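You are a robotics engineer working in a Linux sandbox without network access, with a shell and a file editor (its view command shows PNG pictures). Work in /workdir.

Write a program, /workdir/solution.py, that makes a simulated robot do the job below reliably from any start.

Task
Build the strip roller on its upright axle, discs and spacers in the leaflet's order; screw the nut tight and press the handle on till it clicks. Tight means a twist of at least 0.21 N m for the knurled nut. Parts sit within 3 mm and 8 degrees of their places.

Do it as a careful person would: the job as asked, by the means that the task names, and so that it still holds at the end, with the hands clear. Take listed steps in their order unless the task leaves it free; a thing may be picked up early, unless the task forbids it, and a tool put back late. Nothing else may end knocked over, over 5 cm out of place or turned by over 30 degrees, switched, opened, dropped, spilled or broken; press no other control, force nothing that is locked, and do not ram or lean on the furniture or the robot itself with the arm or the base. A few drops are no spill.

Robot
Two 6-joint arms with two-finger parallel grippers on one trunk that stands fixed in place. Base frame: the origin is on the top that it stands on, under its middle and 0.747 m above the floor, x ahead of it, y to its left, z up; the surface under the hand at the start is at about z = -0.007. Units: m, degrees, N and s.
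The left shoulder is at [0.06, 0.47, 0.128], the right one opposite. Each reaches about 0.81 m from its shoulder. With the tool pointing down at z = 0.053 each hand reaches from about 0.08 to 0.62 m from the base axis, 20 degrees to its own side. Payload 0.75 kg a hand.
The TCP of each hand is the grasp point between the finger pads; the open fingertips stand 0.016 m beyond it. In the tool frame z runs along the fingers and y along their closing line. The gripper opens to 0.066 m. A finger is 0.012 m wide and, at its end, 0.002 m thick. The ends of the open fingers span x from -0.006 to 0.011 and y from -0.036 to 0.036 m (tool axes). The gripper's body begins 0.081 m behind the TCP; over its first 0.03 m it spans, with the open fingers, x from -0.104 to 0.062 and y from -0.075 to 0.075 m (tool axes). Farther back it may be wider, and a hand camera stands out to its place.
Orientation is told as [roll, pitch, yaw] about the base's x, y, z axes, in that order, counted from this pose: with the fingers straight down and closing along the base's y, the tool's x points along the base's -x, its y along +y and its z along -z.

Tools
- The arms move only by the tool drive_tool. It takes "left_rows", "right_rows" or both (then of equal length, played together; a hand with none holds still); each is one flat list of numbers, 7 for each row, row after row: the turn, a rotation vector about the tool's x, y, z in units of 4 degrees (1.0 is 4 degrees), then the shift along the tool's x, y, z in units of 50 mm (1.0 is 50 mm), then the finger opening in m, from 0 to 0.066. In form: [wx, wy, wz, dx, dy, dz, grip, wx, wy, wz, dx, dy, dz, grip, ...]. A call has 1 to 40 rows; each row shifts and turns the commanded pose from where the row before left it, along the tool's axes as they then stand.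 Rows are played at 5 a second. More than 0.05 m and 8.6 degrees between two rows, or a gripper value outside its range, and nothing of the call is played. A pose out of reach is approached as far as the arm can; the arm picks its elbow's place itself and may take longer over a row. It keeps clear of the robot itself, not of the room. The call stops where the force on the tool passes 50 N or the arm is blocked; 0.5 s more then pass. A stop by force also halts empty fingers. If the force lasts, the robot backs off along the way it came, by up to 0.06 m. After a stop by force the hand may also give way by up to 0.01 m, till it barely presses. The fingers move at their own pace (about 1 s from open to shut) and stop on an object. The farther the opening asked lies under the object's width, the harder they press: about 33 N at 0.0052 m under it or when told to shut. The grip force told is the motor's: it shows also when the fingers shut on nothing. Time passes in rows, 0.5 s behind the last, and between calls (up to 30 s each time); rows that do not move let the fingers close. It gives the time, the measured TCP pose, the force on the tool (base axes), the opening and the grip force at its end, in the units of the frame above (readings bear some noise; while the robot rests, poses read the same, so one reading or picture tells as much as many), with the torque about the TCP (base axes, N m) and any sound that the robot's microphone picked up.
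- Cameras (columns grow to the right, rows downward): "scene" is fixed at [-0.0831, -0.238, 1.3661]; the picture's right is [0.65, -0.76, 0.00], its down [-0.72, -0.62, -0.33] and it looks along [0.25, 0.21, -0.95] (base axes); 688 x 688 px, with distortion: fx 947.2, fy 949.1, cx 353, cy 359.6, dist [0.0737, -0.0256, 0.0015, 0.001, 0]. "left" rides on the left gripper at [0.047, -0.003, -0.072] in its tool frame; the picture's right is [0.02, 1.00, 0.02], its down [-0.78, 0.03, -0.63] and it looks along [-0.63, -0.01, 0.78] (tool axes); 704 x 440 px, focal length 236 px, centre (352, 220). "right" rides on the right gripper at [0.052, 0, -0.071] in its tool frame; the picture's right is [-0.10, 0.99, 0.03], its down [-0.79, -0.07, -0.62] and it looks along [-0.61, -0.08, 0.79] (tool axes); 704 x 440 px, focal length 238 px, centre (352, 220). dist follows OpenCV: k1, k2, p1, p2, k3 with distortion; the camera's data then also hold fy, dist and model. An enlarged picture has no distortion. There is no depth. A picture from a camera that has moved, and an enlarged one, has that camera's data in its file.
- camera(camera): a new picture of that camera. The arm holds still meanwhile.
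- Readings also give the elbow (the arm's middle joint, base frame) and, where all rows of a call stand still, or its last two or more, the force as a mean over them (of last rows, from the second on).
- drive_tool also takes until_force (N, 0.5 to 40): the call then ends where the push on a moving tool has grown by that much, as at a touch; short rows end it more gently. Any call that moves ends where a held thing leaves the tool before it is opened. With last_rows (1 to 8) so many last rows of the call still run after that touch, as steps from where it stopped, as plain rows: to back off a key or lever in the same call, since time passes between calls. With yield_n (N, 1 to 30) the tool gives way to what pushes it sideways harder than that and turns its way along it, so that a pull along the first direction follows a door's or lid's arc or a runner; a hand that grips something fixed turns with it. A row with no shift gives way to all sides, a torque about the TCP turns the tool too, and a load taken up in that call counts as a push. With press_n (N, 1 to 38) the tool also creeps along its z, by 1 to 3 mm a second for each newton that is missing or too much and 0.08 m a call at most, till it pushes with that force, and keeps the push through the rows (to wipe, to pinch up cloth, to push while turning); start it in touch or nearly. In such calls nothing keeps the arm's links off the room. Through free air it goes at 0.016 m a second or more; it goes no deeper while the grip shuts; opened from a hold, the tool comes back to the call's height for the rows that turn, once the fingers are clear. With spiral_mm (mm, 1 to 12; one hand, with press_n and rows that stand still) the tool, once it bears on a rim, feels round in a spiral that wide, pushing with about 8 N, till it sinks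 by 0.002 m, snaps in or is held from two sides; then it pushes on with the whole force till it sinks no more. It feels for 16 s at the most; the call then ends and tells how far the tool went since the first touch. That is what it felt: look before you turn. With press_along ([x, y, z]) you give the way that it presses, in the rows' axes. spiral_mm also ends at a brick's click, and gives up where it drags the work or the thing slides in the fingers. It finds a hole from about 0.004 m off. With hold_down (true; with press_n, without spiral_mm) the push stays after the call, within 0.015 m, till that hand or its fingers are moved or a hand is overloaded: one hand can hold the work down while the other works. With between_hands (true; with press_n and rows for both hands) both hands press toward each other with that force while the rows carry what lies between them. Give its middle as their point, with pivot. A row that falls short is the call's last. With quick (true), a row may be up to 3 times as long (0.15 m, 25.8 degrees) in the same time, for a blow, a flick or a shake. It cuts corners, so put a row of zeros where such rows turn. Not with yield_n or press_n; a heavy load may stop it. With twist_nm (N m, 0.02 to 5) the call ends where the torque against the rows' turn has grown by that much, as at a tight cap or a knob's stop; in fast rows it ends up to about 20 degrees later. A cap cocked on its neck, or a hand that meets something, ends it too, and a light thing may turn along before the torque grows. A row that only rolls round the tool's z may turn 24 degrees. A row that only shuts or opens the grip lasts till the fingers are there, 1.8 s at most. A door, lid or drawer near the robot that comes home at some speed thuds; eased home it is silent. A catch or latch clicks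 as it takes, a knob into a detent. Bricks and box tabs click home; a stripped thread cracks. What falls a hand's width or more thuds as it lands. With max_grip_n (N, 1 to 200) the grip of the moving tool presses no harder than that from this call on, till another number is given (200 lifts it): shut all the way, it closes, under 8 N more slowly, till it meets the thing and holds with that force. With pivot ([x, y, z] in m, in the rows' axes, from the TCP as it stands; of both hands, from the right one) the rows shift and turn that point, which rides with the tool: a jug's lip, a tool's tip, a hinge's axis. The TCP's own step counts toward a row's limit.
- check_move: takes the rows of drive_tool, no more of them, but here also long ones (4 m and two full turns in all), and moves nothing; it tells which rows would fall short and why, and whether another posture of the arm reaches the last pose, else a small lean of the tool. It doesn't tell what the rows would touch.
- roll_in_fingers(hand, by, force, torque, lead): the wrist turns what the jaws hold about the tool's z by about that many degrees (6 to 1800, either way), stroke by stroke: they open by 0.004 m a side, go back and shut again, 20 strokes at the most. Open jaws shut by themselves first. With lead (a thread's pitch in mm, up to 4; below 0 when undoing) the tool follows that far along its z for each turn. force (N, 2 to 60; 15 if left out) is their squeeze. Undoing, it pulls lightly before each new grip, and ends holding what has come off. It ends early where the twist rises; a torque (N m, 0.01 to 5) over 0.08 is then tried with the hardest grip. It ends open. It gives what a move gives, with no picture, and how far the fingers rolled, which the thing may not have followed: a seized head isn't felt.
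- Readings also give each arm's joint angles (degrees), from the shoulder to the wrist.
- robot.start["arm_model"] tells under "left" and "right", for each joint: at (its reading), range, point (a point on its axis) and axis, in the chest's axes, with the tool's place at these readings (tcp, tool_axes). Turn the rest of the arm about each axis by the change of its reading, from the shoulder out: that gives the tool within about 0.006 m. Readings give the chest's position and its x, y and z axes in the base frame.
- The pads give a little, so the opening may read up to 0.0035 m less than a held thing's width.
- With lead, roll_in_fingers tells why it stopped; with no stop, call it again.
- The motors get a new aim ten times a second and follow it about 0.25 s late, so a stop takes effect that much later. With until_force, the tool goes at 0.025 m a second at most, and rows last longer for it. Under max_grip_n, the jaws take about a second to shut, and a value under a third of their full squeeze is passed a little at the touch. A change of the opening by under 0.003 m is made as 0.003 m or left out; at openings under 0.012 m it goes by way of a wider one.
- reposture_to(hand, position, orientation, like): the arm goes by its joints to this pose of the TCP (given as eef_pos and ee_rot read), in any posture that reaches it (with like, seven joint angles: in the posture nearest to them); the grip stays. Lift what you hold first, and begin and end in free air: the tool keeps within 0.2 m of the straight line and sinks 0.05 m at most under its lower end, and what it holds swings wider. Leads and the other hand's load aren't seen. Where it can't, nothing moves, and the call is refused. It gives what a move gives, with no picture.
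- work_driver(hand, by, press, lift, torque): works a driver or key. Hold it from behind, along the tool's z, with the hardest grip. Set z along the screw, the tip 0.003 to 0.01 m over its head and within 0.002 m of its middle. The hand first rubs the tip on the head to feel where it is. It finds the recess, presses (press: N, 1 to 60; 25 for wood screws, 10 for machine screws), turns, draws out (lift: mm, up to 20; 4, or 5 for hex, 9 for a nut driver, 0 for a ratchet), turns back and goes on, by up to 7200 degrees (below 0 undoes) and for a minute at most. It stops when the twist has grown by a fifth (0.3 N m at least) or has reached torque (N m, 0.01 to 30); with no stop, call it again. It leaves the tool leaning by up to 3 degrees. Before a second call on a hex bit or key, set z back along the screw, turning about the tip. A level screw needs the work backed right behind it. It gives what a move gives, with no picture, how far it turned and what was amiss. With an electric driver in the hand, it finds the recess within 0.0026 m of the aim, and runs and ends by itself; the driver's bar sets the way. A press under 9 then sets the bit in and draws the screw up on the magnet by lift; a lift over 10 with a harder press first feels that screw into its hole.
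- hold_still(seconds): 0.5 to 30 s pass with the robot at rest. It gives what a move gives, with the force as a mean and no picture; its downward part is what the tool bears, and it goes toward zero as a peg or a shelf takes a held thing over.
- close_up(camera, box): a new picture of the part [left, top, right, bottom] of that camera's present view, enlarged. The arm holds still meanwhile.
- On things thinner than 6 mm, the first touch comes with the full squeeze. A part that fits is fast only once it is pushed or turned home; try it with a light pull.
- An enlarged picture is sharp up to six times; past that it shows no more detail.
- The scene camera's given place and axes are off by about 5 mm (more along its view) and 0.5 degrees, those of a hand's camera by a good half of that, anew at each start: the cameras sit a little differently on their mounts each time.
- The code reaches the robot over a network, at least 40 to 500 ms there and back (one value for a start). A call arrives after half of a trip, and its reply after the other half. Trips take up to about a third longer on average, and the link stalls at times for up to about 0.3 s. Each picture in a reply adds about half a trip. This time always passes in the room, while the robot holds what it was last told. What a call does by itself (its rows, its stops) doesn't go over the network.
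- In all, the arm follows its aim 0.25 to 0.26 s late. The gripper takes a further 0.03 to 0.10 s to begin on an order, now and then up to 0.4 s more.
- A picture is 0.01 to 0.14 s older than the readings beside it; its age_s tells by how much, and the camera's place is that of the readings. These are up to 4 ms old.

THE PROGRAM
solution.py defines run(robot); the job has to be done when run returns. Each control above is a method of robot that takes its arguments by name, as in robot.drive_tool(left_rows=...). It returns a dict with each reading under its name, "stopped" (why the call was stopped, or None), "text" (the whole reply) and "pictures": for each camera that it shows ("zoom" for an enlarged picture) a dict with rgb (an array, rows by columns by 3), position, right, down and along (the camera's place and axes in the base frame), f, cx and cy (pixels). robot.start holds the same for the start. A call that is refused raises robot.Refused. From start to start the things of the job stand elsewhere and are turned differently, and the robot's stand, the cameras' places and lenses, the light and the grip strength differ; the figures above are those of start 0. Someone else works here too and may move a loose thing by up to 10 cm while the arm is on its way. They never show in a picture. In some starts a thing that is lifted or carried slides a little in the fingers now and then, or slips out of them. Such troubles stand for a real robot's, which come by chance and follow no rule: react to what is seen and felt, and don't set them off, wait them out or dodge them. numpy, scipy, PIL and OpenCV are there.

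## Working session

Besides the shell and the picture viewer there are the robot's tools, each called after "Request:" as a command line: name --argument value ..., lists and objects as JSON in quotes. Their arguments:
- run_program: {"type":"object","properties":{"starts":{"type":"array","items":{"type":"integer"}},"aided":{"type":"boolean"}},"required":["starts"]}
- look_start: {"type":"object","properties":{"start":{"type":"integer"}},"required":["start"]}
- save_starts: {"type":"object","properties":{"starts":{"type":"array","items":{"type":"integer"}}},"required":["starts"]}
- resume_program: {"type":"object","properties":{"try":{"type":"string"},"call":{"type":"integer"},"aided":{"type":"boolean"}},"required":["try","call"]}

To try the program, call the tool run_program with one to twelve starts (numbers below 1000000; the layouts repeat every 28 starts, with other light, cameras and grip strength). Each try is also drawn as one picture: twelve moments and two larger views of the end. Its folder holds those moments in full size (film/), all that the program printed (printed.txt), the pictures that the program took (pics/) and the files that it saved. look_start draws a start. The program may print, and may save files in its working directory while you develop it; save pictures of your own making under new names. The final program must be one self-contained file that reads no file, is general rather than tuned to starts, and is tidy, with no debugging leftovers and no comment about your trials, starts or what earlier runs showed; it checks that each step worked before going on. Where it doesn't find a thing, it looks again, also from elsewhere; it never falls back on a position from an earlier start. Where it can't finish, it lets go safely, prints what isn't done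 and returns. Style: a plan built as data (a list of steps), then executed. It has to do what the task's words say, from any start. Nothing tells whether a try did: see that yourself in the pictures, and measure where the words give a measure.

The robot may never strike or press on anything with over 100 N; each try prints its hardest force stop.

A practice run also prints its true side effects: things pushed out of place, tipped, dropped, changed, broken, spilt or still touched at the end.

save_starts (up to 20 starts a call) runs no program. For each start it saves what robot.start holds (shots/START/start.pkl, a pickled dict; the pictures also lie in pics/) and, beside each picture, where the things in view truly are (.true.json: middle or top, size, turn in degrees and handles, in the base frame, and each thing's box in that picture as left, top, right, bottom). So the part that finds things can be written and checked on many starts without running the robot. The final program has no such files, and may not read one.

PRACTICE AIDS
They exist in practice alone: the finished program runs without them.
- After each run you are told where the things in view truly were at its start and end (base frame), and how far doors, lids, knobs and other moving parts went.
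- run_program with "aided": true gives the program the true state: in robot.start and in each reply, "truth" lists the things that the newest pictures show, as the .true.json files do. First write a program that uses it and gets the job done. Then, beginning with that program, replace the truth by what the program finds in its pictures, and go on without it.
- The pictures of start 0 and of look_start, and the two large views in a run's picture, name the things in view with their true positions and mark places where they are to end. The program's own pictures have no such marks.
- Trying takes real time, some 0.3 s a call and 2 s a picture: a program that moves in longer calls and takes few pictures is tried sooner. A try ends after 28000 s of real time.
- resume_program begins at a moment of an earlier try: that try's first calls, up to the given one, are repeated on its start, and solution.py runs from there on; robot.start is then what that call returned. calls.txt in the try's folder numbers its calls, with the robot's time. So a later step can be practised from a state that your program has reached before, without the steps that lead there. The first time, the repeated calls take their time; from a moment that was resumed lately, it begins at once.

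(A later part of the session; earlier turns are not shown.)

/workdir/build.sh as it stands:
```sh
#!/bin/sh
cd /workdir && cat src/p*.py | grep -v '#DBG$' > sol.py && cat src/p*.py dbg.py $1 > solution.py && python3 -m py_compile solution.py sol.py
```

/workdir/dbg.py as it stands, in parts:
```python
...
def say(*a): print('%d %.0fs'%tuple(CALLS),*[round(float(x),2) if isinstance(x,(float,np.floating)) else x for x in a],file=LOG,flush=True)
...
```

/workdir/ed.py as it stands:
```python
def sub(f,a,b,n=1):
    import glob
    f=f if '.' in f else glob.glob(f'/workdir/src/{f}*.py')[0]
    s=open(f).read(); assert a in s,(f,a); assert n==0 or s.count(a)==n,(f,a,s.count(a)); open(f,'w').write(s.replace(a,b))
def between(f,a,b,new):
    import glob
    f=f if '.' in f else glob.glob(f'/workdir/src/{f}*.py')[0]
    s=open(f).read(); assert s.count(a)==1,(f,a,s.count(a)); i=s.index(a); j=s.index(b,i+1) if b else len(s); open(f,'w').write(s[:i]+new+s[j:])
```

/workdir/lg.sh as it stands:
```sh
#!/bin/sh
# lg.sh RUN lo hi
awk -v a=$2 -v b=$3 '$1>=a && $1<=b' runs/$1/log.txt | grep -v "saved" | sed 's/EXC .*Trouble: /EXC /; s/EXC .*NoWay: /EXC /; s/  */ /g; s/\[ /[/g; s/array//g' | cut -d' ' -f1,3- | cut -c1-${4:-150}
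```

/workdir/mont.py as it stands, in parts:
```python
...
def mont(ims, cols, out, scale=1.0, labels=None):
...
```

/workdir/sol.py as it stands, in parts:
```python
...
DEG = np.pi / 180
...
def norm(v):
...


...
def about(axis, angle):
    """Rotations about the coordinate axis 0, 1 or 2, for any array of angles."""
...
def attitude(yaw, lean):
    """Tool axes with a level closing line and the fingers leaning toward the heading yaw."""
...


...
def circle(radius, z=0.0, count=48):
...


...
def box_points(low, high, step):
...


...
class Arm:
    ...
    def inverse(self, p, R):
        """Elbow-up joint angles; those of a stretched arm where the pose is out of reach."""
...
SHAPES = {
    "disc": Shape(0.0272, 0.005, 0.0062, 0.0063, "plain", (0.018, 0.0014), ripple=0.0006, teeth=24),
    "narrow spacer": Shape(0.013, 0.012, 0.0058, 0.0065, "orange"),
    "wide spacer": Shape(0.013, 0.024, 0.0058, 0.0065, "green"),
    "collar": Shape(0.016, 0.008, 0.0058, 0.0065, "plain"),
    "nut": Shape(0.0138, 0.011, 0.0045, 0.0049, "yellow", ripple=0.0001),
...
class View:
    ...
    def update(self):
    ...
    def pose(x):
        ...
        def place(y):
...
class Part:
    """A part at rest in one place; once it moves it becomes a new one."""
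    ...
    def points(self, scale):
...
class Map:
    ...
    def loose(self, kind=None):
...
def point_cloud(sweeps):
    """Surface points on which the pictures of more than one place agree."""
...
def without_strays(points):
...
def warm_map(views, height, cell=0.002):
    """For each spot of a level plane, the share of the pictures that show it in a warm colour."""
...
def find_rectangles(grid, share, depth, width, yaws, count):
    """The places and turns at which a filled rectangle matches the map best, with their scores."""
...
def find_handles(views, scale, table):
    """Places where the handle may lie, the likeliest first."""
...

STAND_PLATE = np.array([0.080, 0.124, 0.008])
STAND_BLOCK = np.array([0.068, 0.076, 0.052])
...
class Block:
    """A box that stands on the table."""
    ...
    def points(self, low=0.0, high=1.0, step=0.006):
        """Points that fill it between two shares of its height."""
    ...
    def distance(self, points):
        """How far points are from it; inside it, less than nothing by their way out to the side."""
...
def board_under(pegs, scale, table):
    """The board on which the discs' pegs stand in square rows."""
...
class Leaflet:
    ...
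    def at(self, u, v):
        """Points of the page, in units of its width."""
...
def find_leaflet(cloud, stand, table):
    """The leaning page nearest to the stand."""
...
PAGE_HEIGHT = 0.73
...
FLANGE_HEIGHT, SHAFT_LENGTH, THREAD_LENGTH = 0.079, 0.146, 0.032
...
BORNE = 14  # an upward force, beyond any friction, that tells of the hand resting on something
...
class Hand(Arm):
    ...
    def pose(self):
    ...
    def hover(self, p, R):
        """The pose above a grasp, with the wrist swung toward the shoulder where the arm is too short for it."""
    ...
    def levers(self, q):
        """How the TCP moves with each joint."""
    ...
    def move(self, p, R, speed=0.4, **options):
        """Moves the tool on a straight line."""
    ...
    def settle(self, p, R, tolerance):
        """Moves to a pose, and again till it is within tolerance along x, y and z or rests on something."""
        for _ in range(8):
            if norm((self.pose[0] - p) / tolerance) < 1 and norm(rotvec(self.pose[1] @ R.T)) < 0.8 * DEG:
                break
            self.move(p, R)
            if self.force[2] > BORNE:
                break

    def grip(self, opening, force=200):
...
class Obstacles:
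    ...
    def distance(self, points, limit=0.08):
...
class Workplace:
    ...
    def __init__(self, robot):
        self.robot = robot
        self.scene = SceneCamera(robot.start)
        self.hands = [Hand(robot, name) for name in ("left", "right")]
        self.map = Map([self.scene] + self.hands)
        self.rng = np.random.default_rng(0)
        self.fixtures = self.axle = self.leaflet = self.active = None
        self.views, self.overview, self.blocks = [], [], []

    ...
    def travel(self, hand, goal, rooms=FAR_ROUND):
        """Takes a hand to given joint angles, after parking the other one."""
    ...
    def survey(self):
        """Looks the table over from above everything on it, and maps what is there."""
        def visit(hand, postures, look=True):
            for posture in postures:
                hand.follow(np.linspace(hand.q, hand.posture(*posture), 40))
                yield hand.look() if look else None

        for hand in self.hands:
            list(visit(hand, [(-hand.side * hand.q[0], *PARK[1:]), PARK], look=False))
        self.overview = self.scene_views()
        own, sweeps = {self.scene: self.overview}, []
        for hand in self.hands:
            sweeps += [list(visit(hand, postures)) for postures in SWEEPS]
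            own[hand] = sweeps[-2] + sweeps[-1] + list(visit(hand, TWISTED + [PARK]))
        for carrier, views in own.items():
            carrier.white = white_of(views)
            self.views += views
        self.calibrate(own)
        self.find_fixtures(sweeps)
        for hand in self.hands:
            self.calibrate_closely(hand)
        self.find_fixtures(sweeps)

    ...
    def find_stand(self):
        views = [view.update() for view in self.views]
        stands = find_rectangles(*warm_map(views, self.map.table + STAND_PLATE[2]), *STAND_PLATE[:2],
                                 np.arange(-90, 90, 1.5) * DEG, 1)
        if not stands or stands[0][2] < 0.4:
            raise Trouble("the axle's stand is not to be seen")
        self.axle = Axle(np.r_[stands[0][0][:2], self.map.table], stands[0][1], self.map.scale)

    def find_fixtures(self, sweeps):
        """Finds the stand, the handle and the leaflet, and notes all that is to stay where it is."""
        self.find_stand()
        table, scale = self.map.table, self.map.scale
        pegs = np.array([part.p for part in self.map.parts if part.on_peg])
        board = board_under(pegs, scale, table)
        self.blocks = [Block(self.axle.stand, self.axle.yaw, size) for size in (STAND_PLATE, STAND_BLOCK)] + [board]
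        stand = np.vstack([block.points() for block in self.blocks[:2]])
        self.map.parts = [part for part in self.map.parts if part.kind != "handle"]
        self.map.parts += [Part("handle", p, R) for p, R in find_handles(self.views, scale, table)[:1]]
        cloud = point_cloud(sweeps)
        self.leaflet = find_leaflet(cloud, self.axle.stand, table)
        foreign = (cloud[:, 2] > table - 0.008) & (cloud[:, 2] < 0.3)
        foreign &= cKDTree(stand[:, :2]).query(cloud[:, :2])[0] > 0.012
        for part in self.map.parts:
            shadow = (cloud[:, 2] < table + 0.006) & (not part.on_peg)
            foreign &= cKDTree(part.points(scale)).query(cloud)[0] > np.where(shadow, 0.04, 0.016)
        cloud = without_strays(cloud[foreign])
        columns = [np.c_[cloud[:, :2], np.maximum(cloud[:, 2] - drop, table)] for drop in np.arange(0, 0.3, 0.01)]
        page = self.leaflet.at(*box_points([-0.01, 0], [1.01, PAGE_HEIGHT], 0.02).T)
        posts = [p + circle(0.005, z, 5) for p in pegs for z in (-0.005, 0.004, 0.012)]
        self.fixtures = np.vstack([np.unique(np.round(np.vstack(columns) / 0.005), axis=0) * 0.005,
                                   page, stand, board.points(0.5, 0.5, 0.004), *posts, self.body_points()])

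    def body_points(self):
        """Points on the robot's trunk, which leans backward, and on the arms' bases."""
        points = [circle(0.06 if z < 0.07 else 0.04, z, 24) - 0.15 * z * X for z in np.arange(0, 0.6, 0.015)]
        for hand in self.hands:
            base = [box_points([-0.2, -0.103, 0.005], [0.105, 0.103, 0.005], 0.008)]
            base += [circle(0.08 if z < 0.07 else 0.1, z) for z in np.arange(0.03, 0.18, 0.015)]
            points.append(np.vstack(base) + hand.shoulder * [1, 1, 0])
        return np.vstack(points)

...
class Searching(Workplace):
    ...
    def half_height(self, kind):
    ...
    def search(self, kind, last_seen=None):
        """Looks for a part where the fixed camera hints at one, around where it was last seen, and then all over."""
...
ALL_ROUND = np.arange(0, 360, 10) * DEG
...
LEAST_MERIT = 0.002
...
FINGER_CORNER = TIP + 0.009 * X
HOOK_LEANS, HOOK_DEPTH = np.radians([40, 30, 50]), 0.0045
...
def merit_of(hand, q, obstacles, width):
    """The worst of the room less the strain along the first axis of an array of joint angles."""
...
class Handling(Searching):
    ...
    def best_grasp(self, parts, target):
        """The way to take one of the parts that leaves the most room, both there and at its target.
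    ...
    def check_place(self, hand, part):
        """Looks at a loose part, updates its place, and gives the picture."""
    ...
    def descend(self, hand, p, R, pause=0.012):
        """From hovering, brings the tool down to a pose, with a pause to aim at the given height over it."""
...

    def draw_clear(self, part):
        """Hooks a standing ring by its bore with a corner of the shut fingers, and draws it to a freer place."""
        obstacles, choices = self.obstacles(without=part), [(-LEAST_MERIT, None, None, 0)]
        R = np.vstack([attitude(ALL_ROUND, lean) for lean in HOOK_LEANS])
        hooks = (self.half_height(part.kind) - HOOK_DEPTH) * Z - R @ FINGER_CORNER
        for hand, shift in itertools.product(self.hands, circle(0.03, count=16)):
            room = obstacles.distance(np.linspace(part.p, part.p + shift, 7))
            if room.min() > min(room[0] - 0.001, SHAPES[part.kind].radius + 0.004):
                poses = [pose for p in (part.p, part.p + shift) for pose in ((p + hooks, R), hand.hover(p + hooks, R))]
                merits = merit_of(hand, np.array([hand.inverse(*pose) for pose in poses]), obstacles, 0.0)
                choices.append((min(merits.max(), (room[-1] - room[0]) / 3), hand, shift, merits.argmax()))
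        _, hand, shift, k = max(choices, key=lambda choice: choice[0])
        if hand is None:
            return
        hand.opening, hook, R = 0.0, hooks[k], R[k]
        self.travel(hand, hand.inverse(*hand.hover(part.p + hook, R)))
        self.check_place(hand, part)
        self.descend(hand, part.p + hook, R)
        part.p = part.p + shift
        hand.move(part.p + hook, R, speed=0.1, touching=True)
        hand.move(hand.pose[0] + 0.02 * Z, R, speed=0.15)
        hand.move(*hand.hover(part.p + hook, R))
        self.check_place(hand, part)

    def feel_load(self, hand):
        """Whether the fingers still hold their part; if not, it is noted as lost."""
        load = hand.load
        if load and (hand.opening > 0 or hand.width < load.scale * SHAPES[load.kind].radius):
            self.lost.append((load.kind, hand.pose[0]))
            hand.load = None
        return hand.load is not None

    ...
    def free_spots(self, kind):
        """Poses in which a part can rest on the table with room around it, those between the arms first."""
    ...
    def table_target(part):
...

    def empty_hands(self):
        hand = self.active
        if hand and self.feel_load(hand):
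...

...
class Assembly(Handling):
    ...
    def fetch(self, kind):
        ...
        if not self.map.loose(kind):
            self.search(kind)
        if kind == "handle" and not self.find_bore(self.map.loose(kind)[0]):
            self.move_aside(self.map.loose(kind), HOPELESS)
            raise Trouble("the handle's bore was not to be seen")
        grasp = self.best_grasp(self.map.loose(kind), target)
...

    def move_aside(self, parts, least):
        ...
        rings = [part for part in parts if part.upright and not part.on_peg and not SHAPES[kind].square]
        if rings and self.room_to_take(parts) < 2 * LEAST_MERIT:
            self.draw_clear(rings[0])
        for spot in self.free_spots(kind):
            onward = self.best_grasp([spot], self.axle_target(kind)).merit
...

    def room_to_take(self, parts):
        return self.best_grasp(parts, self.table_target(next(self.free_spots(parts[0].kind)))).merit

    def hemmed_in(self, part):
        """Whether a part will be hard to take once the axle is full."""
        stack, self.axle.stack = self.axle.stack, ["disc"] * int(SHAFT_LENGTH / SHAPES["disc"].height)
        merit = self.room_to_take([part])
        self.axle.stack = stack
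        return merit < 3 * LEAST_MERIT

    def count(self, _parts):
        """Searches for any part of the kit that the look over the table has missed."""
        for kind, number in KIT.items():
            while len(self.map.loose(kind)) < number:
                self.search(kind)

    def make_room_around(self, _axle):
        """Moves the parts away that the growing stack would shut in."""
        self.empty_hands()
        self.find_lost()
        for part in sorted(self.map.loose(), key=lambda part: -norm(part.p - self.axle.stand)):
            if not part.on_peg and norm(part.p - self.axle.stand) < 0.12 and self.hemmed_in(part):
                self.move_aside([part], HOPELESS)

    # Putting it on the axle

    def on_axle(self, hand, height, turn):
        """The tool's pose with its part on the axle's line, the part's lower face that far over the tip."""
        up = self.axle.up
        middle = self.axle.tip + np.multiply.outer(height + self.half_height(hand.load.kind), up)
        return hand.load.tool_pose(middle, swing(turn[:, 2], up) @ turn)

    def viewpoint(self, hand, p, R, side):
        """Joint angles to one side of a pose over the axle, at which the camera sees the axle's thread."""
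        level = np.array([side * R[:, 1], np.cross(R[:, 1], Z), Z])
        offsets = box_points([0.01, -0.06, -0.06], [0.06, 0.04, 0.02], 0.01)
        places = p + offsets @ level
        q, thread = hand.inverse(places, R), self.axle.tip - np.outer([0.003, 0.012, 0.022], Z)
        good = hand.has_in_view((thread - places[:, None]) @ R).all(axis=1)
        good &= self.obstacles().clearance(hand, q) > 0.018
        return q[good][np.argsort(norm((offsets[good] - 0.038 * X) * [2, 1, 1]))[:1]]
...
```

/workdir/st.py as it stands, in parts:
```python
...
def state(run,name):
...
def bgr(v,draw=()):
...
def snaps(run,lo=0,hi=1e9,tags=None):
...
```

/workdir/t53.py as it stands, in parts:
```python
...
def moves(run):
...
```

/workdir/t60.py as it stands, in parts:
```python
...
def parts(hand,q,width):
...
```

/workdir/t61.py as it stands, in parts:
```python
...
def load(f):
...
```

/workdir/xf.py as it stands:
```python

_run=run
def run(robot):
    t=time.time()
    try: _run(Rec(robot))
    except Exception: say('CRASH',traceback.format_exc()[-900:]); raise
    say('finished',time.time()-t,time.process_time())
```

Request:
run_program --starts '[176,204,150,134,121,117]' --aided true

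```text
start 176: the program ran to its end; ended at 1574 s after 893 calls; force stops 0; side effects: none; picture: runs/029_start176/film.png
truly, at the start (base frame, m): end collar middle [0.286, -0.043, -0.001], turned 124.0 degrees; fluted disc middle [0.267, 0.12, 0.016], turned -103.0 degrees; wide spacer middle [0.129, -0.194, 0.007], turned 64.0 degrees; fluted disc middle [0.261, 0.196, 0.016], turned -89.0 degrees; narrow spacer middle [0.37, -0.133, 0.001], turned -25.0 degrees; fluted disc middle [0.258, 0.273, 0.016], turned -99.0 degrees; narrow spacer middle [0.483, -0.157, 0.001], turned 177.0 degrees; fluted disc middle [0.347, 0.123, 0.016], turned 107.0 degrees; wide spacer middle [0.438, -0.138, 0.007], turned -115.0 degrees; fluted disc middle [0.343, 0.2, 0.016], turned 105.0 degrees; narrow spacer middle [0.317, -0.084, 0.001], turned -45.0 degrees; fluted disc middle [0.337, 0.279, 0.016], turned 100.0 degrees; narrow spacer middle [0.219, 0.05, 0.001], turned 108.0 degrees; fluted disc middle [0.428, 0.131, 0.016], turned 110.0 degrees; end collar middle [0.442, -0.024, -0.001], turned -7.0 degrees; knurled nut middle [0.451, 0.032, 0.0], turned -117.0 degrees
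truly, at the end (base frame, m): end collar middle [0.382, -0.043, 0.079], turned -176.0 degrees; fluted disc middle [0.382, -0.043, 0.133], turned -148.0 degrees; wide spacer middle [0.382, -0.043, 0.165], turned 146.0 degrees; fluted disc middle [0.382, -0.043, 0.18], turned -112.0 degrees; fluted disc middle [0.382, -0.043, 0.215], turned 129.0 degrees; fluted disc middle [0.382, -0.043, 0.086], turned 74.0 degrees; wide spacer middle [0.382, -0.043, 0.101], turned 150.0 degrees; fluted disc middle [0.381, -0.043, 0.15], turned -68.0 degrees; narrow spacer middle [0.382, -0.043, 0.124], turned 25.0 degrees; fluted disc middle [0.382, -0.043, 0.198], turned -165.0 degrees; narrow spacer middle [0.382, -0.043, 0.206], turned 46.0 degrees; fluted disc middle [0.381, -0.043, 0.116], turned -176.0 degrees; end collar middle [0.382, -0.043, 0.222], turned -160.0 degrees; knurled nut middle [0.382, -0.043, 0.231], turned -52.0 degrees; roller handle middle [0.382, -0.043, 0.271], turned 92.0 degrees; press barrel middle [0.49, -0.545, 0.056], turned -129.0 degrees
The strip roller is built.

start 204: the program ran to its end; ended at 2029 s after 963 calls; force stops 1, the hardest at 50 N; side effects: none; picture: runs/029_start204/film.png
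truly, at the start (base frame, m): end collar middle [0.286, -0.043, -0.001], turned 124.0 degrees; fluted disc middle [0.267, 0.12, 0.016], turned -103.0 degrees; wide spacer middle [0.129, -0.194, 0.007], turned 64.0 degrees; fluted disc middle [0.261, 0.196, 0.016], turned -89.0 degrees; narrow spacer middle [0.37, -0.133, 0.001], turned -25.0 degrees; fluted disc middle [0.258, 0.273, 0.016], turned -99.0 degrees; narrow spacer middle [0.483, -0.157, 0.001], turned 177.0 degrees; fluted disc middle [0.347, 0.123, 0.016], turned 107.0 degrees; wide spacer middle [0.438, -0.138, 0.007], turned -115.0 degrees; fluted disc middle [0.343, 0.2, 0.016], turned 105.0 degrees; narrow spacer middle [0.317, -0.084, 0.001], turned -45.0 degrees; fluted disc middle [0.337, 0.279, 0.016], turned 100.0 degrees; narrow spacer middle [0.219, 0.05, 0.001], turned 108.0 degrees; fluted disc middle [0.428, 0.131, 0.016], turned 110.0 degrees; end collar middle [0.442, -0.024, -0.001], turned -7.0 degrees; knurled nut middle [0.451, 0.032, 0.0], turned -117.0 degrees
truly, at the end (base frame, m): end collar middle [0.382, -0.043, 0.079], turned -176.0 degrees; fluted disc middle [0.381, -0.043, 0.133], turned -81.0 degrees; wide spacer middle [0.381, -0.044, 0.165], turned -78.0 degrees; fluted disc middle [0.382, -0.044, 0.18], turned -108.0 degrees; fluted disc middle [0.382, -0.043, 0.215], turned 129.0 degrees; fluted disc middle [0.382, -0.043, 0.086], turned 123.0 degrees; wide spacer middle [0.382, -0.043, 0.101], turned 153.0 degrees; fluted disc middle [0.381, -0.043, 0.15], turned -68.0 degrees; narrow spacer middle [0.381, -0.043, 0.124], turned 30.0 degrees; fluted disc middle [0.381, -0.044, 0.198], turned -162.0 degrees; narrow spacer middle [0.382, -0.043, 0.206], turned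 46.0 degrees; fluted disc middle [0.382, -0.043, 0.116], turned -170.0 degrees; end collar middle [0.381, -0.044, 0.222], turned 67.0 degrees; knurled nut middle [0.382, -0.043, 0.231], turned -67.0 degrees; roller handle middle [0.382, -0.043, 0.271], turned 93.0 degrees; press barrel middle [0.49, -0.545, 0.056], turned -129.0 degrees
make room around axle: the fingers did not get around the collar
make room around axle: the right hand was stopped: stopped in row 4 (right hand): the force on the tool passed its limit at 50 N (the readings are from after the stop); the commanded pose is now the measured one
slide on narrow spacer: the narrow spacer did not go over the axle's tip
The strip roller is built.

start 150: the program ran to its end; ended at 1855 s after 846 calls; force stops 0; side effects: none; picture: runs/029_start150/film.png
truly, at the start (base frame, m): end collar middle [0.18, -0.075, 0.0], turned 122.0 degrees; fluted disc middle [0.218, 0.158, 0.018], turned 115.0 degrees; wide spacer middle [0.216, 0.052, 0.009], turned 20.0 degrees; fluted disc middle [0.201, 0.235, 0.018], turned -83.0 degrees; narrow spacer middle [0.288, -0.108, 0.003], turned 33.0 degrees; fluted disc middle [0.188, 0.316, 0.018], turned 106.0 degrees; narrow spacer middle [0.341, -0.132, 0.003], turned 68.0 degrees; fluted disc middle [0.298, 0.174, 0.018], turned -68.0 degrees; wide spacer middle [0.241, -0.218, 0.009], turned 109.0 degrees; fluted disc middle [0.283, 0.253, 0.018], turned 85.0 degrees; narrow spacer middle [0.317, -0.262, 0.003], turned -23.0 degrees; fluted disc middle [0.267, 0.33, 0.018], turned -86.0 degrees; narrow spacer middle [0.442, -0.255, 0.003], turned -138.0 degrees; fluted disc middle [0.381, 0.19, 0.018], turned 89.0 degrees; end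 collar middle [0.422, 0.079, 0.0], turned -92.0 degrees; knurled nut middle [0.437, -0.158, 0.002], turned -150.0 degrees
truly, at the end (base frame, m): end collar middle [0.357, 0.05, 0.083], turned 171.0 degrees; fluted disc middle [0.357, 0.05, 0.139], turned 26.0 degrees; wide spacer middle [0.357, 0.05, 0.106], turned -46.0 degrees; fluted disc middle [0.357, 0.051, 0.188], turned 169.0 degrees; narrow spacer middle [0.357, 0.05, 0.13], turned 79.0 degrees; fluted disc middle [0.357, 0.05, 0.224], turned 2.0 degrees; narrow spacer middle [0.357, 0.05, 0.148], turned 50.0 degrees; fluted disc middle [0.357, 0.051, 0.09], turned -158.0 degrees; wide spacer middle [0.357, 0.05, 0.173], turned 136.0 degrees; fluted disc middle [0.357, 0.05, 0.157], turned -157.0 degrees; narrow spacer middle [0.357, 0.05, 0.197], turned -133.0 degrees; fluted disc middle [0.357, 0.051, 0.206], turned 0.0 degrees; narrow spacer middle [0.357, 0.051, 0.215], turned -22.0 degrees; fluted disc middle [0.357, 0.051, 0.121], turned 169.0 degrees; end collar middle [0.357, 0.05, 0.231], turned -53.0 degrees; knurled nut middle [0.357, 0.05, 0.241], turned -51.0 degrees
make room around axle: the fingers did not get around the collar
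make room around axle: the left hand did not get where it was sent
The strip roller is built.

start 134: the program ran to its end; ended at 1969 s after 941 calls; force stops 0; side effects: none; picture: runs/029_start134/film.png
truly, at the start (base frame, m): end collar middle [0.287, 0.007, -0.003], turned -145.0 degrees; fluted disc middle [0.237, 0.08, 0.015], turned -95.0 degrees; wide spacer middle [0.416, 0.01, 0.006], turned -131.0 degrees; fluted disc middle [0.236, 0.162, 0.015], turned -92.0 degrees; narrow spacer middle [0.157, -0.082, 0.0], turned 94.0 degrees; fluted disc middle [0.236, 0.24, 0.015], turned -76.0 degrees; narrow spacer middle [0.435, -0.183, 0.0], turned 164.0 degrees; fluted disc middle [0.319, 0.078, 0.015], turned -91.0 degrees; wide spacer middle [0.267, -0.348, 0.006], turned -109.0 degrees; fluted disc middle [0.32, 0.159, 0.015], turned 62.0 degrees; narrow spacer middle [0.305, -0.17, 0.0], turned 73.0 degrees; fluted disc middle [0.319, 0.241, 0.015], turned -76.0 degrees; narrow spacer middle [0.22, -0.187, 0.0], turned 62.0 degrees; fluted disc middle [0.406, 0.079, 0.015], turned 99.0 degrees; end collar middle [0.43, -0.054, -0.003], turned -97.0 degrees; knurled nut middle [0.168, -0.015, -0.001], turned -13.0 degrees
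truly, at the end (base frame, m): end collar middle [0.348, -0.047, 0.082], turned -68.0 degrees; fluted disc middle [0.349, -0.048, 0.138], turned -151.0 degrees; wide spacer middle [0.349, -0.047, 0.172], turned -127.0 degrees; fluted disc middle [0.349, -0.047, 0.188], turned -114.0 degrees; narrow spacer middle [0.349, -0.047, 0.215], turned -19.0 degrees; fluted disc middle [0.349, -0.048, 0.225], turned 151.0 degrees; narrow spacer middle [0.349, -0.047, 0.148], turned 108.0 degrees; fluted disc middle [0.348, -0.047, 0.089], turned -63.0 degrees; wide spacer middle [0.349, -0.047, 0.104], turned 14.0 degrees; fluted disc middle [0.349, -0.047, 0.157], turned -168.0 degrees; narrow spacer middle [0.349, -0.048, 0.129], turned -38.0 degrees; fluted disc middle [0.349, -0.047, 0.206], turned 21.0 degrees; narrow spacer middle [0.349, -0.048, 0.197], turned -58.0 degrees; fluted disc middle [0.349, -0.048, 0.12], turned 135.0 degrees; end collar middle [0.349, -0.048, 0.232], turned 53.0 degrees; knurled nut middle [0.349, -0.047, 0.242], turned 164.0 degrees
make room around axle: the fingers did not get around the wide spacer
make room around axle: the fingers did not get around the wide spacer
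make room around axle: the wide spacer is no longer where it was
The strip roller is built.

start 121: the program ran to its end; ended at 1696 s after 820 calls; force stops 0; side effects: none; picture: runs/029_start121/film.png
truly, at the start (base frame, m): end collar middle [0.453, -0.032, -0.006], turned 9.0 degrees; fluted disc middle [0.275, 0.104, 0.011], turned 120.0 degrees; wide spacer middle [0.288, -0.32, 0.002], turned -25.0 degrees; fluted disc middle [0.261, 0.18, 0.011], turned 111.0 degrees; narrow spacer middle [0.487, -0.097, -0.004], turned -27.0 degrees; fluted disc middle [0.245, 0.253, 0.011], turned 112.0 degrees; narrow spacer middle [0.432, -0.156, -0.004], turned 131.0 degrees; fluted disc middle [0.353, 0.12, 0.011], turned 122.0 degrees; wide spacer middle [0.314, -0.097, 0.002], turned -78.0 degrees; fluted disc middle [0.338, 0.195, 0.011], turned 91.0 degrees; narrow spacer middle [0.254, -0.189, -0.004], turned 99.0 degrees; fluted disc middle [0.322, 0.268, 0.011], turned -87.0 degrees; narrow spacer middle [0.172, -0.037, -0.004], turned 11.0 degrees; fluted disc middle [0.433, 0.136, 0.011], turned -56.0 degrees; end collar middle [0.451, -0.308, -0.006], turned 104.0 degrees; knurled nut middle [0.119, -0.051, -0.004], turned -130.0 degrees
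truly, at the end (base frame, m): fluted disc middle [0.364, -0.048, 0.11], turned 127.0 degrees; wide spacer middle [0.364, -0.048, 0.16], turned 97.0 degrees; fluted disc middle [0.364, -0.048, 0.174], turned 74.0 degrees; fluted disc middle [0.364, -0.048, 0.209], turned -28.0 degrees; fluted disc middle [0.364, -0.048, 0.081], turned 130.0 degrees; wide spacer middle [0.364, -0.048, 0.095], turned -52.0 degrees; fluted disc middle [0.365, -0.048, 0.145], turned -98.0 degrees; fluted disc middle [0.364, -0.048, 0.192], turned 14.0 degrees; narrow spacer middle [0.364, -0.048, 0.2], turned -97.0 degrees; fluted disc middle [0.365, -0.048, 0.127], turned -34.0 degrees; end collar middle [0.364, -0.048, 0.215], turned 39.0 degrees; knurled nut middle [0.364, -0.048, 0.225], turned 62.0 degrees; roller handle middle [0.364, -0.048, 0.264], turned -85.0 degrees; press barrel middle [0.484, -0.544, 0.05], turned -52.0 degrees; star die middle [0.315, -0.517, -0.004], turned -124.0 degrees; press lid middle [0.406, -0.418, -0.001], turned -67.0 degrees
slide on collar: the collar is no longer where it was
The strip roller is built.

start 117: the program ran to its end; ended at 1485 s after 799 calls; force stops 0; side effects: none; picture: runs/029_start117/film.png
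truly, at the start (base frame, m): end collar middle [0.354, -0.325, -0.002], turned -87.0 degrees; fluted disc middle [0.253, 0.133, 0.014], turned 120.0 degrees; wide spacer middle [0.404, -0.113, 0.006], turned 77.0 degrees; fluted disc middle [0.239, 0.207, 0.014], turned -93.0 degrees; fluted disc middle [0.222, 0.279, 0.014], turned 108.0 degrees; narrow spacer middle [0.178, -0.018, 0.0], turned 143.0 degrees; fluted disc middle [0.329, 0.148, 0.014], turned 104.0 degrees; wide spacer middle [0.449, -0.108, 0.006], turned -119.0 degrees; fluted disc middle [0.313, 0.223, 0.014], turned -62.0 degrees; narrow spacer middle [0.429, -0.02, 0.0], turned -150.0 degrees; fluted disc middle [0.299, 0.294, 0.014], turned -49.0 degrees; narrow spacer middle [0.527, -0.246, 0.0], turned -9.0 degrees; fluted disc middle [0.405, 0.166, 0.014], turned -79.0 degrees; end collar middle [0.48, -0.013, -0.002], turned 34.0 degrees; knurled nut middle [0.262, -0.186, -0.001], turned -140.0 degrees; roller handle middle [0.191, -0.36, 0.006], turned 82.0 degrees
truly, at the end (base frame, m): end collar middle [0.355, -0.009, 0.213], turned 40.0 degrees; fluted disc middle [0.355, -0.009, 0.11], turned 83.0 degrees; wide spacer middle [0.355, -0.009, 0.096], turned 122.0 degrees; fluted disc middle [0.355, -0.009, 0.173], turned 138.0 degrees; fluted disc middle [0.355, -0.009, 0.206], turned -153.0 degrees; fluted disc middle [0.355, -0.009, 0.082], turned -10.0 degrees; wide spacer middle [0.355, -0.009, 0.158], turned -147.0 degrees; fluted disc middle [0.355, -0.009, 0.144], turned -31.0 degrees; fluted disc middle [0.355, -0.009, 0.189], turned 21.0 degrees; fluted disc middle [0.355, -0.009, 0.127], turned -16.0 degrees; knurled nut middle [0.355, -0.009, 0.222], turned 64.0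 degrees; roller handle middle [0.355, -0.009, 0.26], turned -82.0 degrees; press barrel middle [0.475, -0.401, 0.058], turned -79.0 degrees; press lid middle [0.376, -0.419, 0.004], turned -33.0 degrees; sealing ring middle [0.367, -0.528, -0.002], turned -124.0 degrees; star die middle [0.261, -0.529, -0.001], turned -43.0 degrees
The strip roller is built.
```

```bash
cd /workdir && cp -r src src_029; for s in 204 150 134; do echo == $s; ./lg.sh 029_start$s 150 330 95 | grep -v "load\|place\|drive_tool\|seek" | awk '/ axle /{exit} {print}'; done; grep -B5 -A1 "did not go over" runs/029_start204/log.txt | sed 's/  */ /g' | cut -c1-120
```

```text
== 204
157 calibrated right 13 [0.6 1.4 2.8] 1.03 -4.74
167 search collar [382. -44. 5.3] [(([272.2, -82.5]), 0.84), (([414.5, 13.2]), 0.49), (([72.3, 
175 found [444.3 -24.1 -0.7] [0. 0. 100.] 0.7 0.0 -0.07
175 pick collar [444.3 -24.1 -0.7] right 130.0 35.0 43 -13.52
191 at [4.5 -1.9 4. ] [23.1 4.8 14.4]
191 EXC the fingers did not get around the collar
193 draw collar [444.4 -23.4 -0.7] left 63 [11.5 27.7 0. ] -0.39
194 EXC the right hand was stopped: stopped in row 4 (right hand): the force on the tool passed
197 draw collar [444.4 -23.4 -0.7] left 63 [11.5 27.7 0. ] -0.39
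205 hooked [0.2 0.4 0.7] [6. -5.7 -0.2]
206 drawn [-3.9 -4.4 -0.1] [10.8 -11.8 1.5]
209 pick collar [450.9 -2.9 -1.4] left 240.0 35.0 43 2.8
221 at [-1.4 -0.4 0.7] [-1.3 1.7 0.4]
225 set down collar [160. 103.6 -0.6] 18.57
234 pick collar [288.5 -43.4 -0.6] right 340.0 35.0 51 17.77
242 at [0.7 0.1 -0.1] [3.6 7. -1.9]
== 150
157 calibrated right 13 [0.4 1. 2.3] 1.07 -4.19
157 draw collar [423. 78.5 0.1] left 63 [11.5 -27.7 0. ] 4.03
167 hooked [-0. 0.2 0.4] [5.8 -5.2 4. ]
168 drawn [0.6 1.4 0.2] [-8.2 8.8 6.3]
171 pick collar [432.4 51.1 -0.7] left 220.0 15.0 52 -0.51
184 at [3.8 2. 0.6] [25.1 -9.3 4.2]
184 EXC the fingers did not get around the collar
186 draw collar [432.4 50.3 -0.2] left 27 [-0. -30. 0.] 0.27
187 EXC the left hand did not get where it was sent
188 draw collar [432.4 50.3 -0.2] left 27 [-0. -30. 0.] 0.27
193 hooked [0.3 0.5 0.3] [-6.6 8.1 2.4]
194 drawn [-1. -0.8 0.3] [-8.3 7.5 3.4]
197 pick collar [431.9 19.5 -0.2] right 100.0 35.0 44 1.4
204 at [0.4 -0.8 -0.3] [-3.8 -7.3 5. ]
208 set down collar [160. -171.4 0.1] 18.5
215 pick collar [181.1 -75.5 0.1] left 250.0 35.0 52 18.18
222 at [0.7 -0.2 0.6] [0.1 -1.5 4. ]
== 134
158 calibrated right 13 [0.5 1.2 2.3] 1.09 -5.86
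158 pick wide spacer [419. 10.5 7.2] left 240.0 20.0 46 5.71
167 at [0.9 0.5 4.2] [0.5 2.7 15.8]
167 EXC the fingers did not get around the wide spacer
169 pick wide spacer [418.6 10.1 6.4] left 60.0 -5.0 46 4.88
177 at [0.9 -1.2 6.1] [5.7 -6.8 17.9]
177 EXC the fingers did not get around the wide spacer
179 draw wide spacer [419.3 11. 6.2] left 65 [27.7 -11.5 0. ] 0.64
181 EXC the wide spacer is no longer where it was
192 search wide spacer [419.3 11. 4.1] [(([253.6, -388.6]), 0.76)] []
249 found [403.4 365.6 6.3] [0. 0. 100.] 0.88 0.0 -0.9
249 pick collar [432.2 -53.7 -1.5] right 140.0 20.0 53 7.25
261 at [-0.1 -0.2 0.7] [-12.3 -11.2 1. ]
265 set down collar [460. -250. -1.5] 19.77
274 pick collar [289.4 7.7 -1.5] right 340.0 25.0 53 8.41
281 at [0.6 0.1 0.6] [1.5 5.1 1.3]
376 822s load [ 0.8 -0.3 -0.5] [ 0.3 0.4 -0.2] 0.98 25.5
380 832s axle True 2 [-0.1 0.1 0. ] [384.1 -43.1 258.7] [-0.1 -0.1]
382 834s load [0. 0.1 0. ] [-0. 0. 0.] 0.98 25.5
391 848s lower [ 2.4 -1.1 11.5] [6.5 7.4 8.2] [ 0.5 0.2 1. 0.1 0.3 -0.1]
392 848s load [-0.1 0. 0.1] [-0. -0.1 0. ] 0.97 25.5
392 848s EXC n.py", line 2217, in slide_on | self.thread(hand, self.line_up(hand)) | File "solution.py", line 2136, in t
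392 848s saved exc
```

```bash
cd /workdir && cat > t69.py <<'E'
from st import *
ims=[];L=[]
for a in sys.argv[1:]:
    run,lo,hi=a.split(':'); w=state(run,'s0'); print(run,w.axle.stand*1e3,w.axle.yaw/DEG,state(run,'t5').axle.foot*1e3)
    for d in snaps(run,int(lo),int(hi),['place','found']):
        D=[]
        for b in w.blocks:
            e=np.array([[1,1,2],[1,-1,2],[-1,-1,2],[-1,1,2],[1,1,2]])*b.size/2@about(2,b.yaw).T+b.foot
            D+=[np.linspace(p,q,90) for p,q in zip(e,e[1:])]
        ims.append(bgr(d['v'],D)); L.append(run[-3:]+' %d'%d['call'])
mont(ims,4,'v/a.png',.5,L)
E
OMP_NUM_THREADS=1 python3 t69.py 029_start134:158:250 029_start204:170:191; ./lg.sh 029_start134 177 182 200; grep "pick wide" runs/029_start134/log.txt; sed -n 176,182p runs/029_start134/calls.txt
```

```text
029_start134 [350.  -48.   -5.9] 1.5 [351.8 -46.4  77.7]
029_start204 [382.  -44.   -4.7] 1.5 [384.1 -42.4  75.1]
177 place [0.1 0.3 0.1] 0.82
177 at [0.9 -1.2 6.1] [5.7 -6.8 17.9]
177 EXC the fingers did not get around the wide spacer
179 draw wide spacer [419.3 11. 6.2] left 65 [27.7 -11.5 0. ] 0.64
181 place [-11. -16.9 0. ] 0.14
181 EXC the wide spacer is no longer where it was
158 334s pick wide spacer [419.   10.5   7.2] left 240.0 20.0 46 5.71
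169 375s pick wide spacer [418.6  10.1   6.4] left 60.0 -5.0 46 4.88
333 831s pick wide spacer [ 269.5 -347.3    7.2] right 280.0 35.0 46 18.4
508 1140s pick wide spacer [403.4 365.6   6.3] left 220.0 45.0 46 16.21
176 393.0 s drive_tool
177 393.1 s close_up
178 394.4 s drive_tool
179 396.4 s drive_tool
180 402.8 s drive_tool
181 403.0 s close_up
182 404.2 s drive_tool
```

View /workdir/v/a.png

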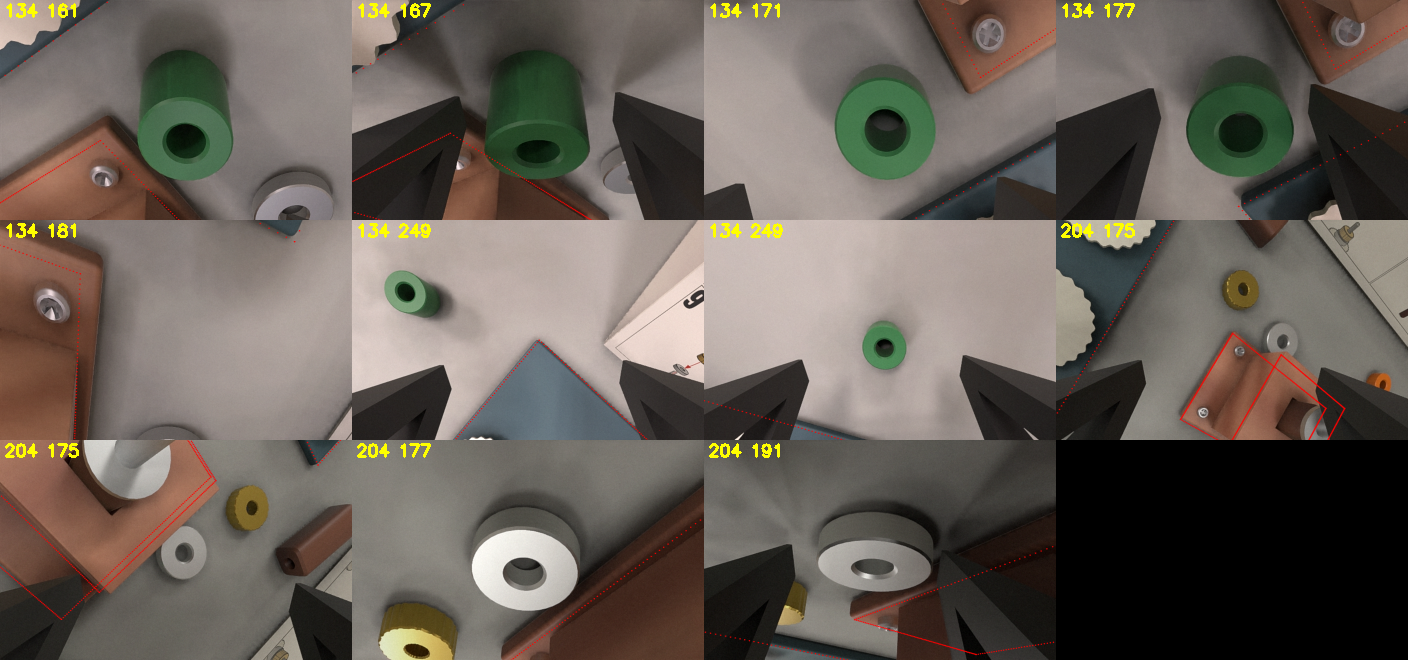

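```bash
cd /workdir && cat > t70.py <<'E'
from st import *
A=[]
for run in sys.argv[1:]:
    w=state(run,'t21'); H={h.name:h for h in w.hands}; M=[]
    with open(f'runs/{run}/moves.pkl','rb') as f:
        while True:
            try: M.append(pickle.load(f))
            except EOFError: break
    last=None
    for i,(n,path,aims,q,b,a,t,e) in enumerate(M):
        if t or last is None or np.abs(last-path[-1]).max()>1e-4: s=np.zeros(6); k=0
        last=path[-1]; s=s+path[-1]-q; k+=1
        if k>1: A.append((norm(s@H[n].levers(q))*1e3,k,run,i,norm(a[0])))
print(len(A),np.percentile([a[0] for a in A],[50,90,99]))
seen=set()
for a in sorted(A)[::-1]:
    if a[0]>8.5 and (a[2],a[3]-a[1]) not in seen: seen.add((a[2],a[3]-a[1])); print('%.0f/%d %s@%d F%.0f'%a,end='; ')
E
export OMP_NUM_THREADS=1; python3 t70.py $(cd runs; ls -d 023_* 028_* 029_* | grep -v 023_start92)
python3 - <<'E'
from ed import *
sub('p6','''        views = [view.update() for view in self.views]
        stands = find_rectangles(*warm_map(views, self.map.table + STAND_PLATE[2]), *STAND_PLATE[:2],
                                 np.arange(-90, 90, 1.5) * DEG, 1)
''','''        plate, yaws = self.map.scale * STAND_PLATE, np.arange(-90, 90, 1.5) * DEG
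        warmth = warm_map([view.update() for view in self.views], self.map.table + plate[2])
        stands = find_rectangles(*warmth, *plate[:2], yaws, 1)
''')
E
cat > t71.py <<'E'
from st import *
for run in sys.argv[1:]:
    w=state(run,'s0'); old=w.axle.stand; foot=state(run,'t5').axle.foot; w.find_stand()
    g,sh=warm_map(w.views,w.map.table+.008); i,j=np.unravel_index(norm(g-w.axle.stand).argmin(),sh.shape); sl=np.s_[i-60:i+60,j-60:j+60]
    b=max((find_rectangles(g[sl],sh[sl],d,wd,[w.axle.yaw],1)[0][2],d,wd) for d in np.arange(.074,.096,.002) for wd in np.arange(.114,.142,.002))
    print(run,'%.3f'%w.map.scale,(foot-old)[:2]*1e3,(foot-w.axle.stand)[:2]*1e3,np.array(b[1:])*1e3/w.map.scale)
E
python3 t71.py 023_start8{4,6,7,8} 023_start9{0,4,5} 028_start106 029_start{134,204}
```

```text
1879 [ 2.2  4.5 16.5]
39/8 029_start150@89 F27; 33/8 023_start94@79 F11; 31/2 029_start150@92 F9; 28/8 029_start204@80 F9; 21/7 028_start106@215 F15; 21/3 029_start204@84 F28; 19/3 029_start134@80 F20; 17/8 023_start94@91 F12; 13/3 029_start134@73 F16; 11/8 028_start148@265 F15; 10/6 029_start121@249 F7; 10/5 029_start204@243 F17; 9/5 029_start204@558 F13; 9/3 023_start85@368 F4; 9/4 028_start106@243 F5; 9/2 023_start95@397 F5; 023_start84 1.018 [ 0.5 -1.2] [ 0.5 -1.2] [ 82.6 125.8]
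023_start86 0.940 [-0.7  0.5] [1.3 0.5] [ 80.9 125.6]
023_start87 0.934 [-2.5 -0.8] [-0.5 -0.8] [ 81.4 126.4]
023_start88 0.941 [-1.4 -0.3] [ 0.6 -0.3] [ 80.8 125.4]
023_start90 1.025 [-1.   1.2] [-1.   1.2] [ 80.  122.9]
023_start94 1.064 [ 3.1 -0.3] [ 1.1 -0.3] [ 84.6 125.9]
023_start95 1.045 [ 1.7 -0.2] [-0.3 -0.2] [ 80.4 124.4]
028_start106 1.086 [0.8 5. ] [-1.2 -1. ] [ 82.9 125.2]
029_start134 1.086 [1.8 1.6] [-0.2  1.6] [ 79.2 123.4]
029_start204 1.030 [2.1 1.6] [0.1 1.6] [ 87.4 126.2]
```

```bash
cd /workdir && python3 - <<'E'
from ed import *
sub('p4','STAND_PLATE = np.array([0.080, 0.124, 0.008])','STAND_PLATE = np.array([0.081, 0.125, 0.008])')
sub('p5','''        """Moves to a pose, and again till it is within tolerance along x, y and z or rests on something."""
        for _ in range(8):
''','''        """Moves to a pose, and again till it is within tolerance along x, y and z or something holds it back."""
        behind = np.zeros(6)
        for _ in range(8):
''')
sub('p5','''            if self.force[2] > BORNE:
                break
''','''            behind += self.inverse(p, R) - self.q
            if self.force[2] > BORNE or norm(behind @ self.levers(self.q)) > 0.013:
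                self.lead = self.lead + behind
                break
''')
between('p6','    def find_fixtures(self, sweeps):','    def body_points','''    def find_fixtures(self, sweeps):
        """Finds the stand, the board, the handle and the leaflet."""
        self.find_stand()
        table, scale = self.map.table, self.map.scale
        self.blocks = [Block(self.axle.stand, self.axle.yaw, scale * size) for size in (STAND_PLATE, STAND_BLOCK)]
        self.blocks.append(board_under(np.array([part.p for part in self.map.parts if part.on_peg]), scale, table))
        self.map.parts = [part for part in self.map.parts if part.kind != "handle"]
        self.map.parts += [Part("handle", p, R) for p, R in find_handles(self.views, scale, table)[:1]]
        self.cloud = point_cloud(sweeps)
        self.leaflet = find_leaflet(self.cloud, self.axle.stand, table)
        self.note_fixtures()

    def note_fixtures(self):
        """Gathers points on all that is to stay where it is."""
        table, scale, cloud = self.map.table, self.map.scale, self.cloud
        stand = np.vstack([block.points() for block in self.blocks[:2]])
        foreign = (cloud[:, 2] > table - 0.008) & (cloud[:, 2] < 0.3)
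        foreign &= cKDTree(stand[:, :2]).query(cloud[:, :2])[0] > 0.012
        for part in self.map.parts:
            shadow = (cloud[:, 2] < table + 0.006) & (not part.on_peg)
            foreign &= cKDTree(part.points(scale)).query(cloud)[0] > np.where(shadow, 0.04, 0.016)
        cloud = without_strays(cloud[foreign])
        columns = [np.c_[cloud[:, :2], np.maximum(cloud[:, 2] - drop, table)] for drop in np.arange(0, 0.3, 0.01)]
        page = self.leaflet.at(*box_points([-0.01, 0], [1.01, PAGE_HEIGHT], 0.02).T)
        pegs = [part.p + circle(0.005, z, 5) for part in self.map.parts if part.on_peg for z in (-0.005, 0.004, 0.012)]
        self.fixtures = np.vstack([np.unique(np.round(np.vstack(columns) / 0.005), axis=0) * 0.005,
                                   page, stand, self.blocks[2].points(0.5, 0.5, 0.004), *pegs, self.body_points()])

''')
sub('p6','self.fixtures = self.axle =','self.cloud = self.fixtures = self.axle =')
sub('p8','''                self.search(kind)

    def make_room''','''                self.search(kind)
                self.note_fixtures()

    def make_room''')
sub('p8','''    def room_to_take(self, parts):
        return self.best_grasp(parts, self.table_target(next(self.free_spots(parts[0].kind)))).merit

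''','')
sub('p8','''        if rings and self.room_to_take(parts) < 2 * LEAST_MERIT:
            self.draw_clear(rings[0])
''','''        if rings and self.room_to_take(parts) < 2 * LEAST_MERIT:
            self.draw_clear(rings[0])
''')
between('p7','    def draw_clear(self, part):','    def feel_load','')
sub('p7','''    def empty_hands(self):''','''    def room_to_take(self, parts):
        return self.best_grasp(parts, self.table_target(next(self.free_spots(parts[0].kind)))).merit

    def best_draw(self, part, hooks, R):
        """The hand, hook and shift that draw a part to where it is easiest to take; None if none gains anything."""
        obstacles, start, least, best = self.obstacles(without=part), part.p, self.room_to_take([part]), None
        for shift in np.vstack([circle(length, count=12) for length in (0.03, 0.055)]):
            way = np.linspace(start, start + shift, 9)
            room = obstacles.distance(way)
            if room.min() < min(room[0] - 0.001, SHAPES[part.kind].radius + 0.004):
                continue
            poses = [pose for p in way[::4] for pose in ((p + hooks, R), (p + hooks + 0.02 * Z, R))]
            for hand in self.hands:
                q = np.array([hand.inverse(*pose) for pose in poses + [hand.hover(*poses[k]) for k in (0, -2)]])
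                merits = merit_of(hand, q, obstacles, 0.0)
                if merits.max() > least - LEAST_MERIT:
                    part.p = way[-1]
                    onward, part.p = self.room_to_take([part]), start
                    merit = min(onward, merits.max() + 0.1 * onward)
                    if merit > least:
                        least, best = merit, (hand, merits.argmax(), shift)
        return best

    def draw_clear(self, part):
        """Hooks a standing ring by its bore with a corner of the shut fingers, and draws it to a freer place."""
        turns = np.vstack([attitude(ALL_ROUND, lean) for lean in HOOK_LEANS])
        hooks = (self.half_height(part.kind) - HOOK_DEPTH) * Z - turns @ FINGER_CORNER
        best = self.best_draw(part, hooks, turns)
        if not best:
            return
        hand, k, shift = best
        say('draw', part.kind, part.p * 1e3, hand.name, k, shift * 1e3)  #DBG
        hand.opening, hook, R = 0.0, hooks[k], turns[k]
        self.travel(hand, hand.inverse(*hand.hover(part.p + hook, R)))
        self.check_place(hand, part)
        self.descend(hand, part.p + hook, R)
        say('  hooked', (hand.pose[0] - part.p - hook) * 1e3, hand.force)  #DBG
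        part.p = part.p + shift
        hand.move(part.p + hook, R, speed=0.1, touching=True)
        say('  drawn', (hand.pose[0] - part.p - hook) * 1e3, hand.force)  #DBG
        hand.move(hand.pose[0] + 0.02 * Z, R, speed=0.15)
        hand.move(*hand.hover(part.p + hook, R))
        self.check_place(hand, part)

    def empty_hands(self):''')
sub('p7','''            poses = [pose for p in way[::4] for pose in ((p + hooks, R), (p + hooks + 0.02 * Z, R))]
            for hand in self.hands:
                q = np.array([hand.inverse(*pose) for pose in poses + [hand.hover(*poses[k]) for k in (0, -2)]])
                merits = merit_of(hand, q, obstacles, 0.0)
''','''            for hand in self.hands:
                poses = [pose for p in way[::4] for pose in ((p + hooks, R), hand.hover(p + hooks, R))]
                merits = merit_of(hand, np.array([hand.inverse(*pose) for pose in poses]), obstacles, 0.0)
''')
E
./build.sh xf.py; cat > t72.py <<'E'
from st import *
for run in sys.argv[1:]:
    w=state(run,'s0'); w.find_stand(); w.blocks[:2]=[Block(w.axle.stand,w.axle.yaw,w.map.scale*s) for s in (STAND_PLATE,STAND_BLOCK)]
    w.fixtures=np.vstack([w.fixtures]+[b.points() for b in w.blocks[:2]])
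    for part in w.map.loose():
        if not part.on_peg and part.upright and norm(part.p-w.axle.stand)<.12 and w.hemmed_in(part):
          for full in (0,1):
            w.axle.stack=['disc']*int(SHAFT_LENGTH/.005)*full
            t=time.time(); R=np.vstack([attitude(ALL_ROUND,l) for l in HOOK_LEANS]); hooks=(w.half_height(part.kind)-HOOK_DEPTH)*Z-R@FINGER_CORNER
            m=w.room_to_take([part]); b=w.best_draw(part,hooks,R); o=''
            if b:
                p0=part.p; h,k,s=b; hm=merit_of(h,np.array([h.inverse(*ps) for p in (p0,p0+s) for ps in ((p+hooks,R),h.hover(p+hooks,R))]),w.obstacles(without=part),0.)[k]
                part.p=p0+s; o=(h.name,int(k),s[:2]*1e3,'hook %.1f then %.1f'%(hm*1e3,w.room_to_take([part])*1e3)); part.p=p0
            print(run,part.kind,full,'%.1f'%(m*1e3),o,'%.0fs'%(time.time()-t)); w.axle.stack=[]
E
export OMP_NUM_THREADS=1; python3 t72.py 029_start176 029_start134 > a.out & python3 t72.py 029_start150 029_start121 023_start87; wait; cat a.out
```

```text
029_start150 collar 0 -3.5 ('left', 27, array([ 0., 55.]), 'hook 3.1 then 13.6') 2s
029_start150 collar 1 -21.3 ('left', 27, array([ 0., 55.]), 'hook 3.1 then 9.3') 3s
029_start121 wide spacer 0 7.0 ('left', 33, array([-27.5,  47.6]), 'hook 18.9 then 18.7') 4s
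029_start121 wide spacer 1 3.7 ('left', 107, array([-47.6,  27.5]), 'hook 18.3 then 18.7') 5s
029_start176 nut 0 9.6 ('left', 64, array([-26.,  15.]), 'hook 18.2 then 17.3') 1s
029_start176 nut 1 4.6 ('left', 64, array([-26.,  15.]), 'hook 18.2 then 17.3') 2s
029_start176 collar 0 -25.3 ('right', 49, array([ 27.5, -47.6]), 'hook 6.6 then 12.8') 2s
029_start176 collar 1 -25.3 ('right', 84, array([ 15., -26.]), 'hook 3.3 then 6.1') 3s
029_start134 wide spacer 0 -1.3 ('left', 64, array([26., 15.]), 'hook 19.6 then 13.2') 3s
029_start134 wide spacer 1 -2.1 ('left', 29, array([26., 15.]), 'hook 17.0 then 13.2') 3s
029_start134 collar 0 6.4 ('right', 47, array([ -0., -55.]), 'hook 13.1 then 16.5') 3s
029_start134 collar 1 4.1 ('right', 10, array([ -0., -55.]), 'hook 12.8 then 11.5') 3s
```

```bash
cd /workdir && cp -r src src_030; python3 unused.py; awk 'length>120' sol.py
```

```text
['__str__']
```

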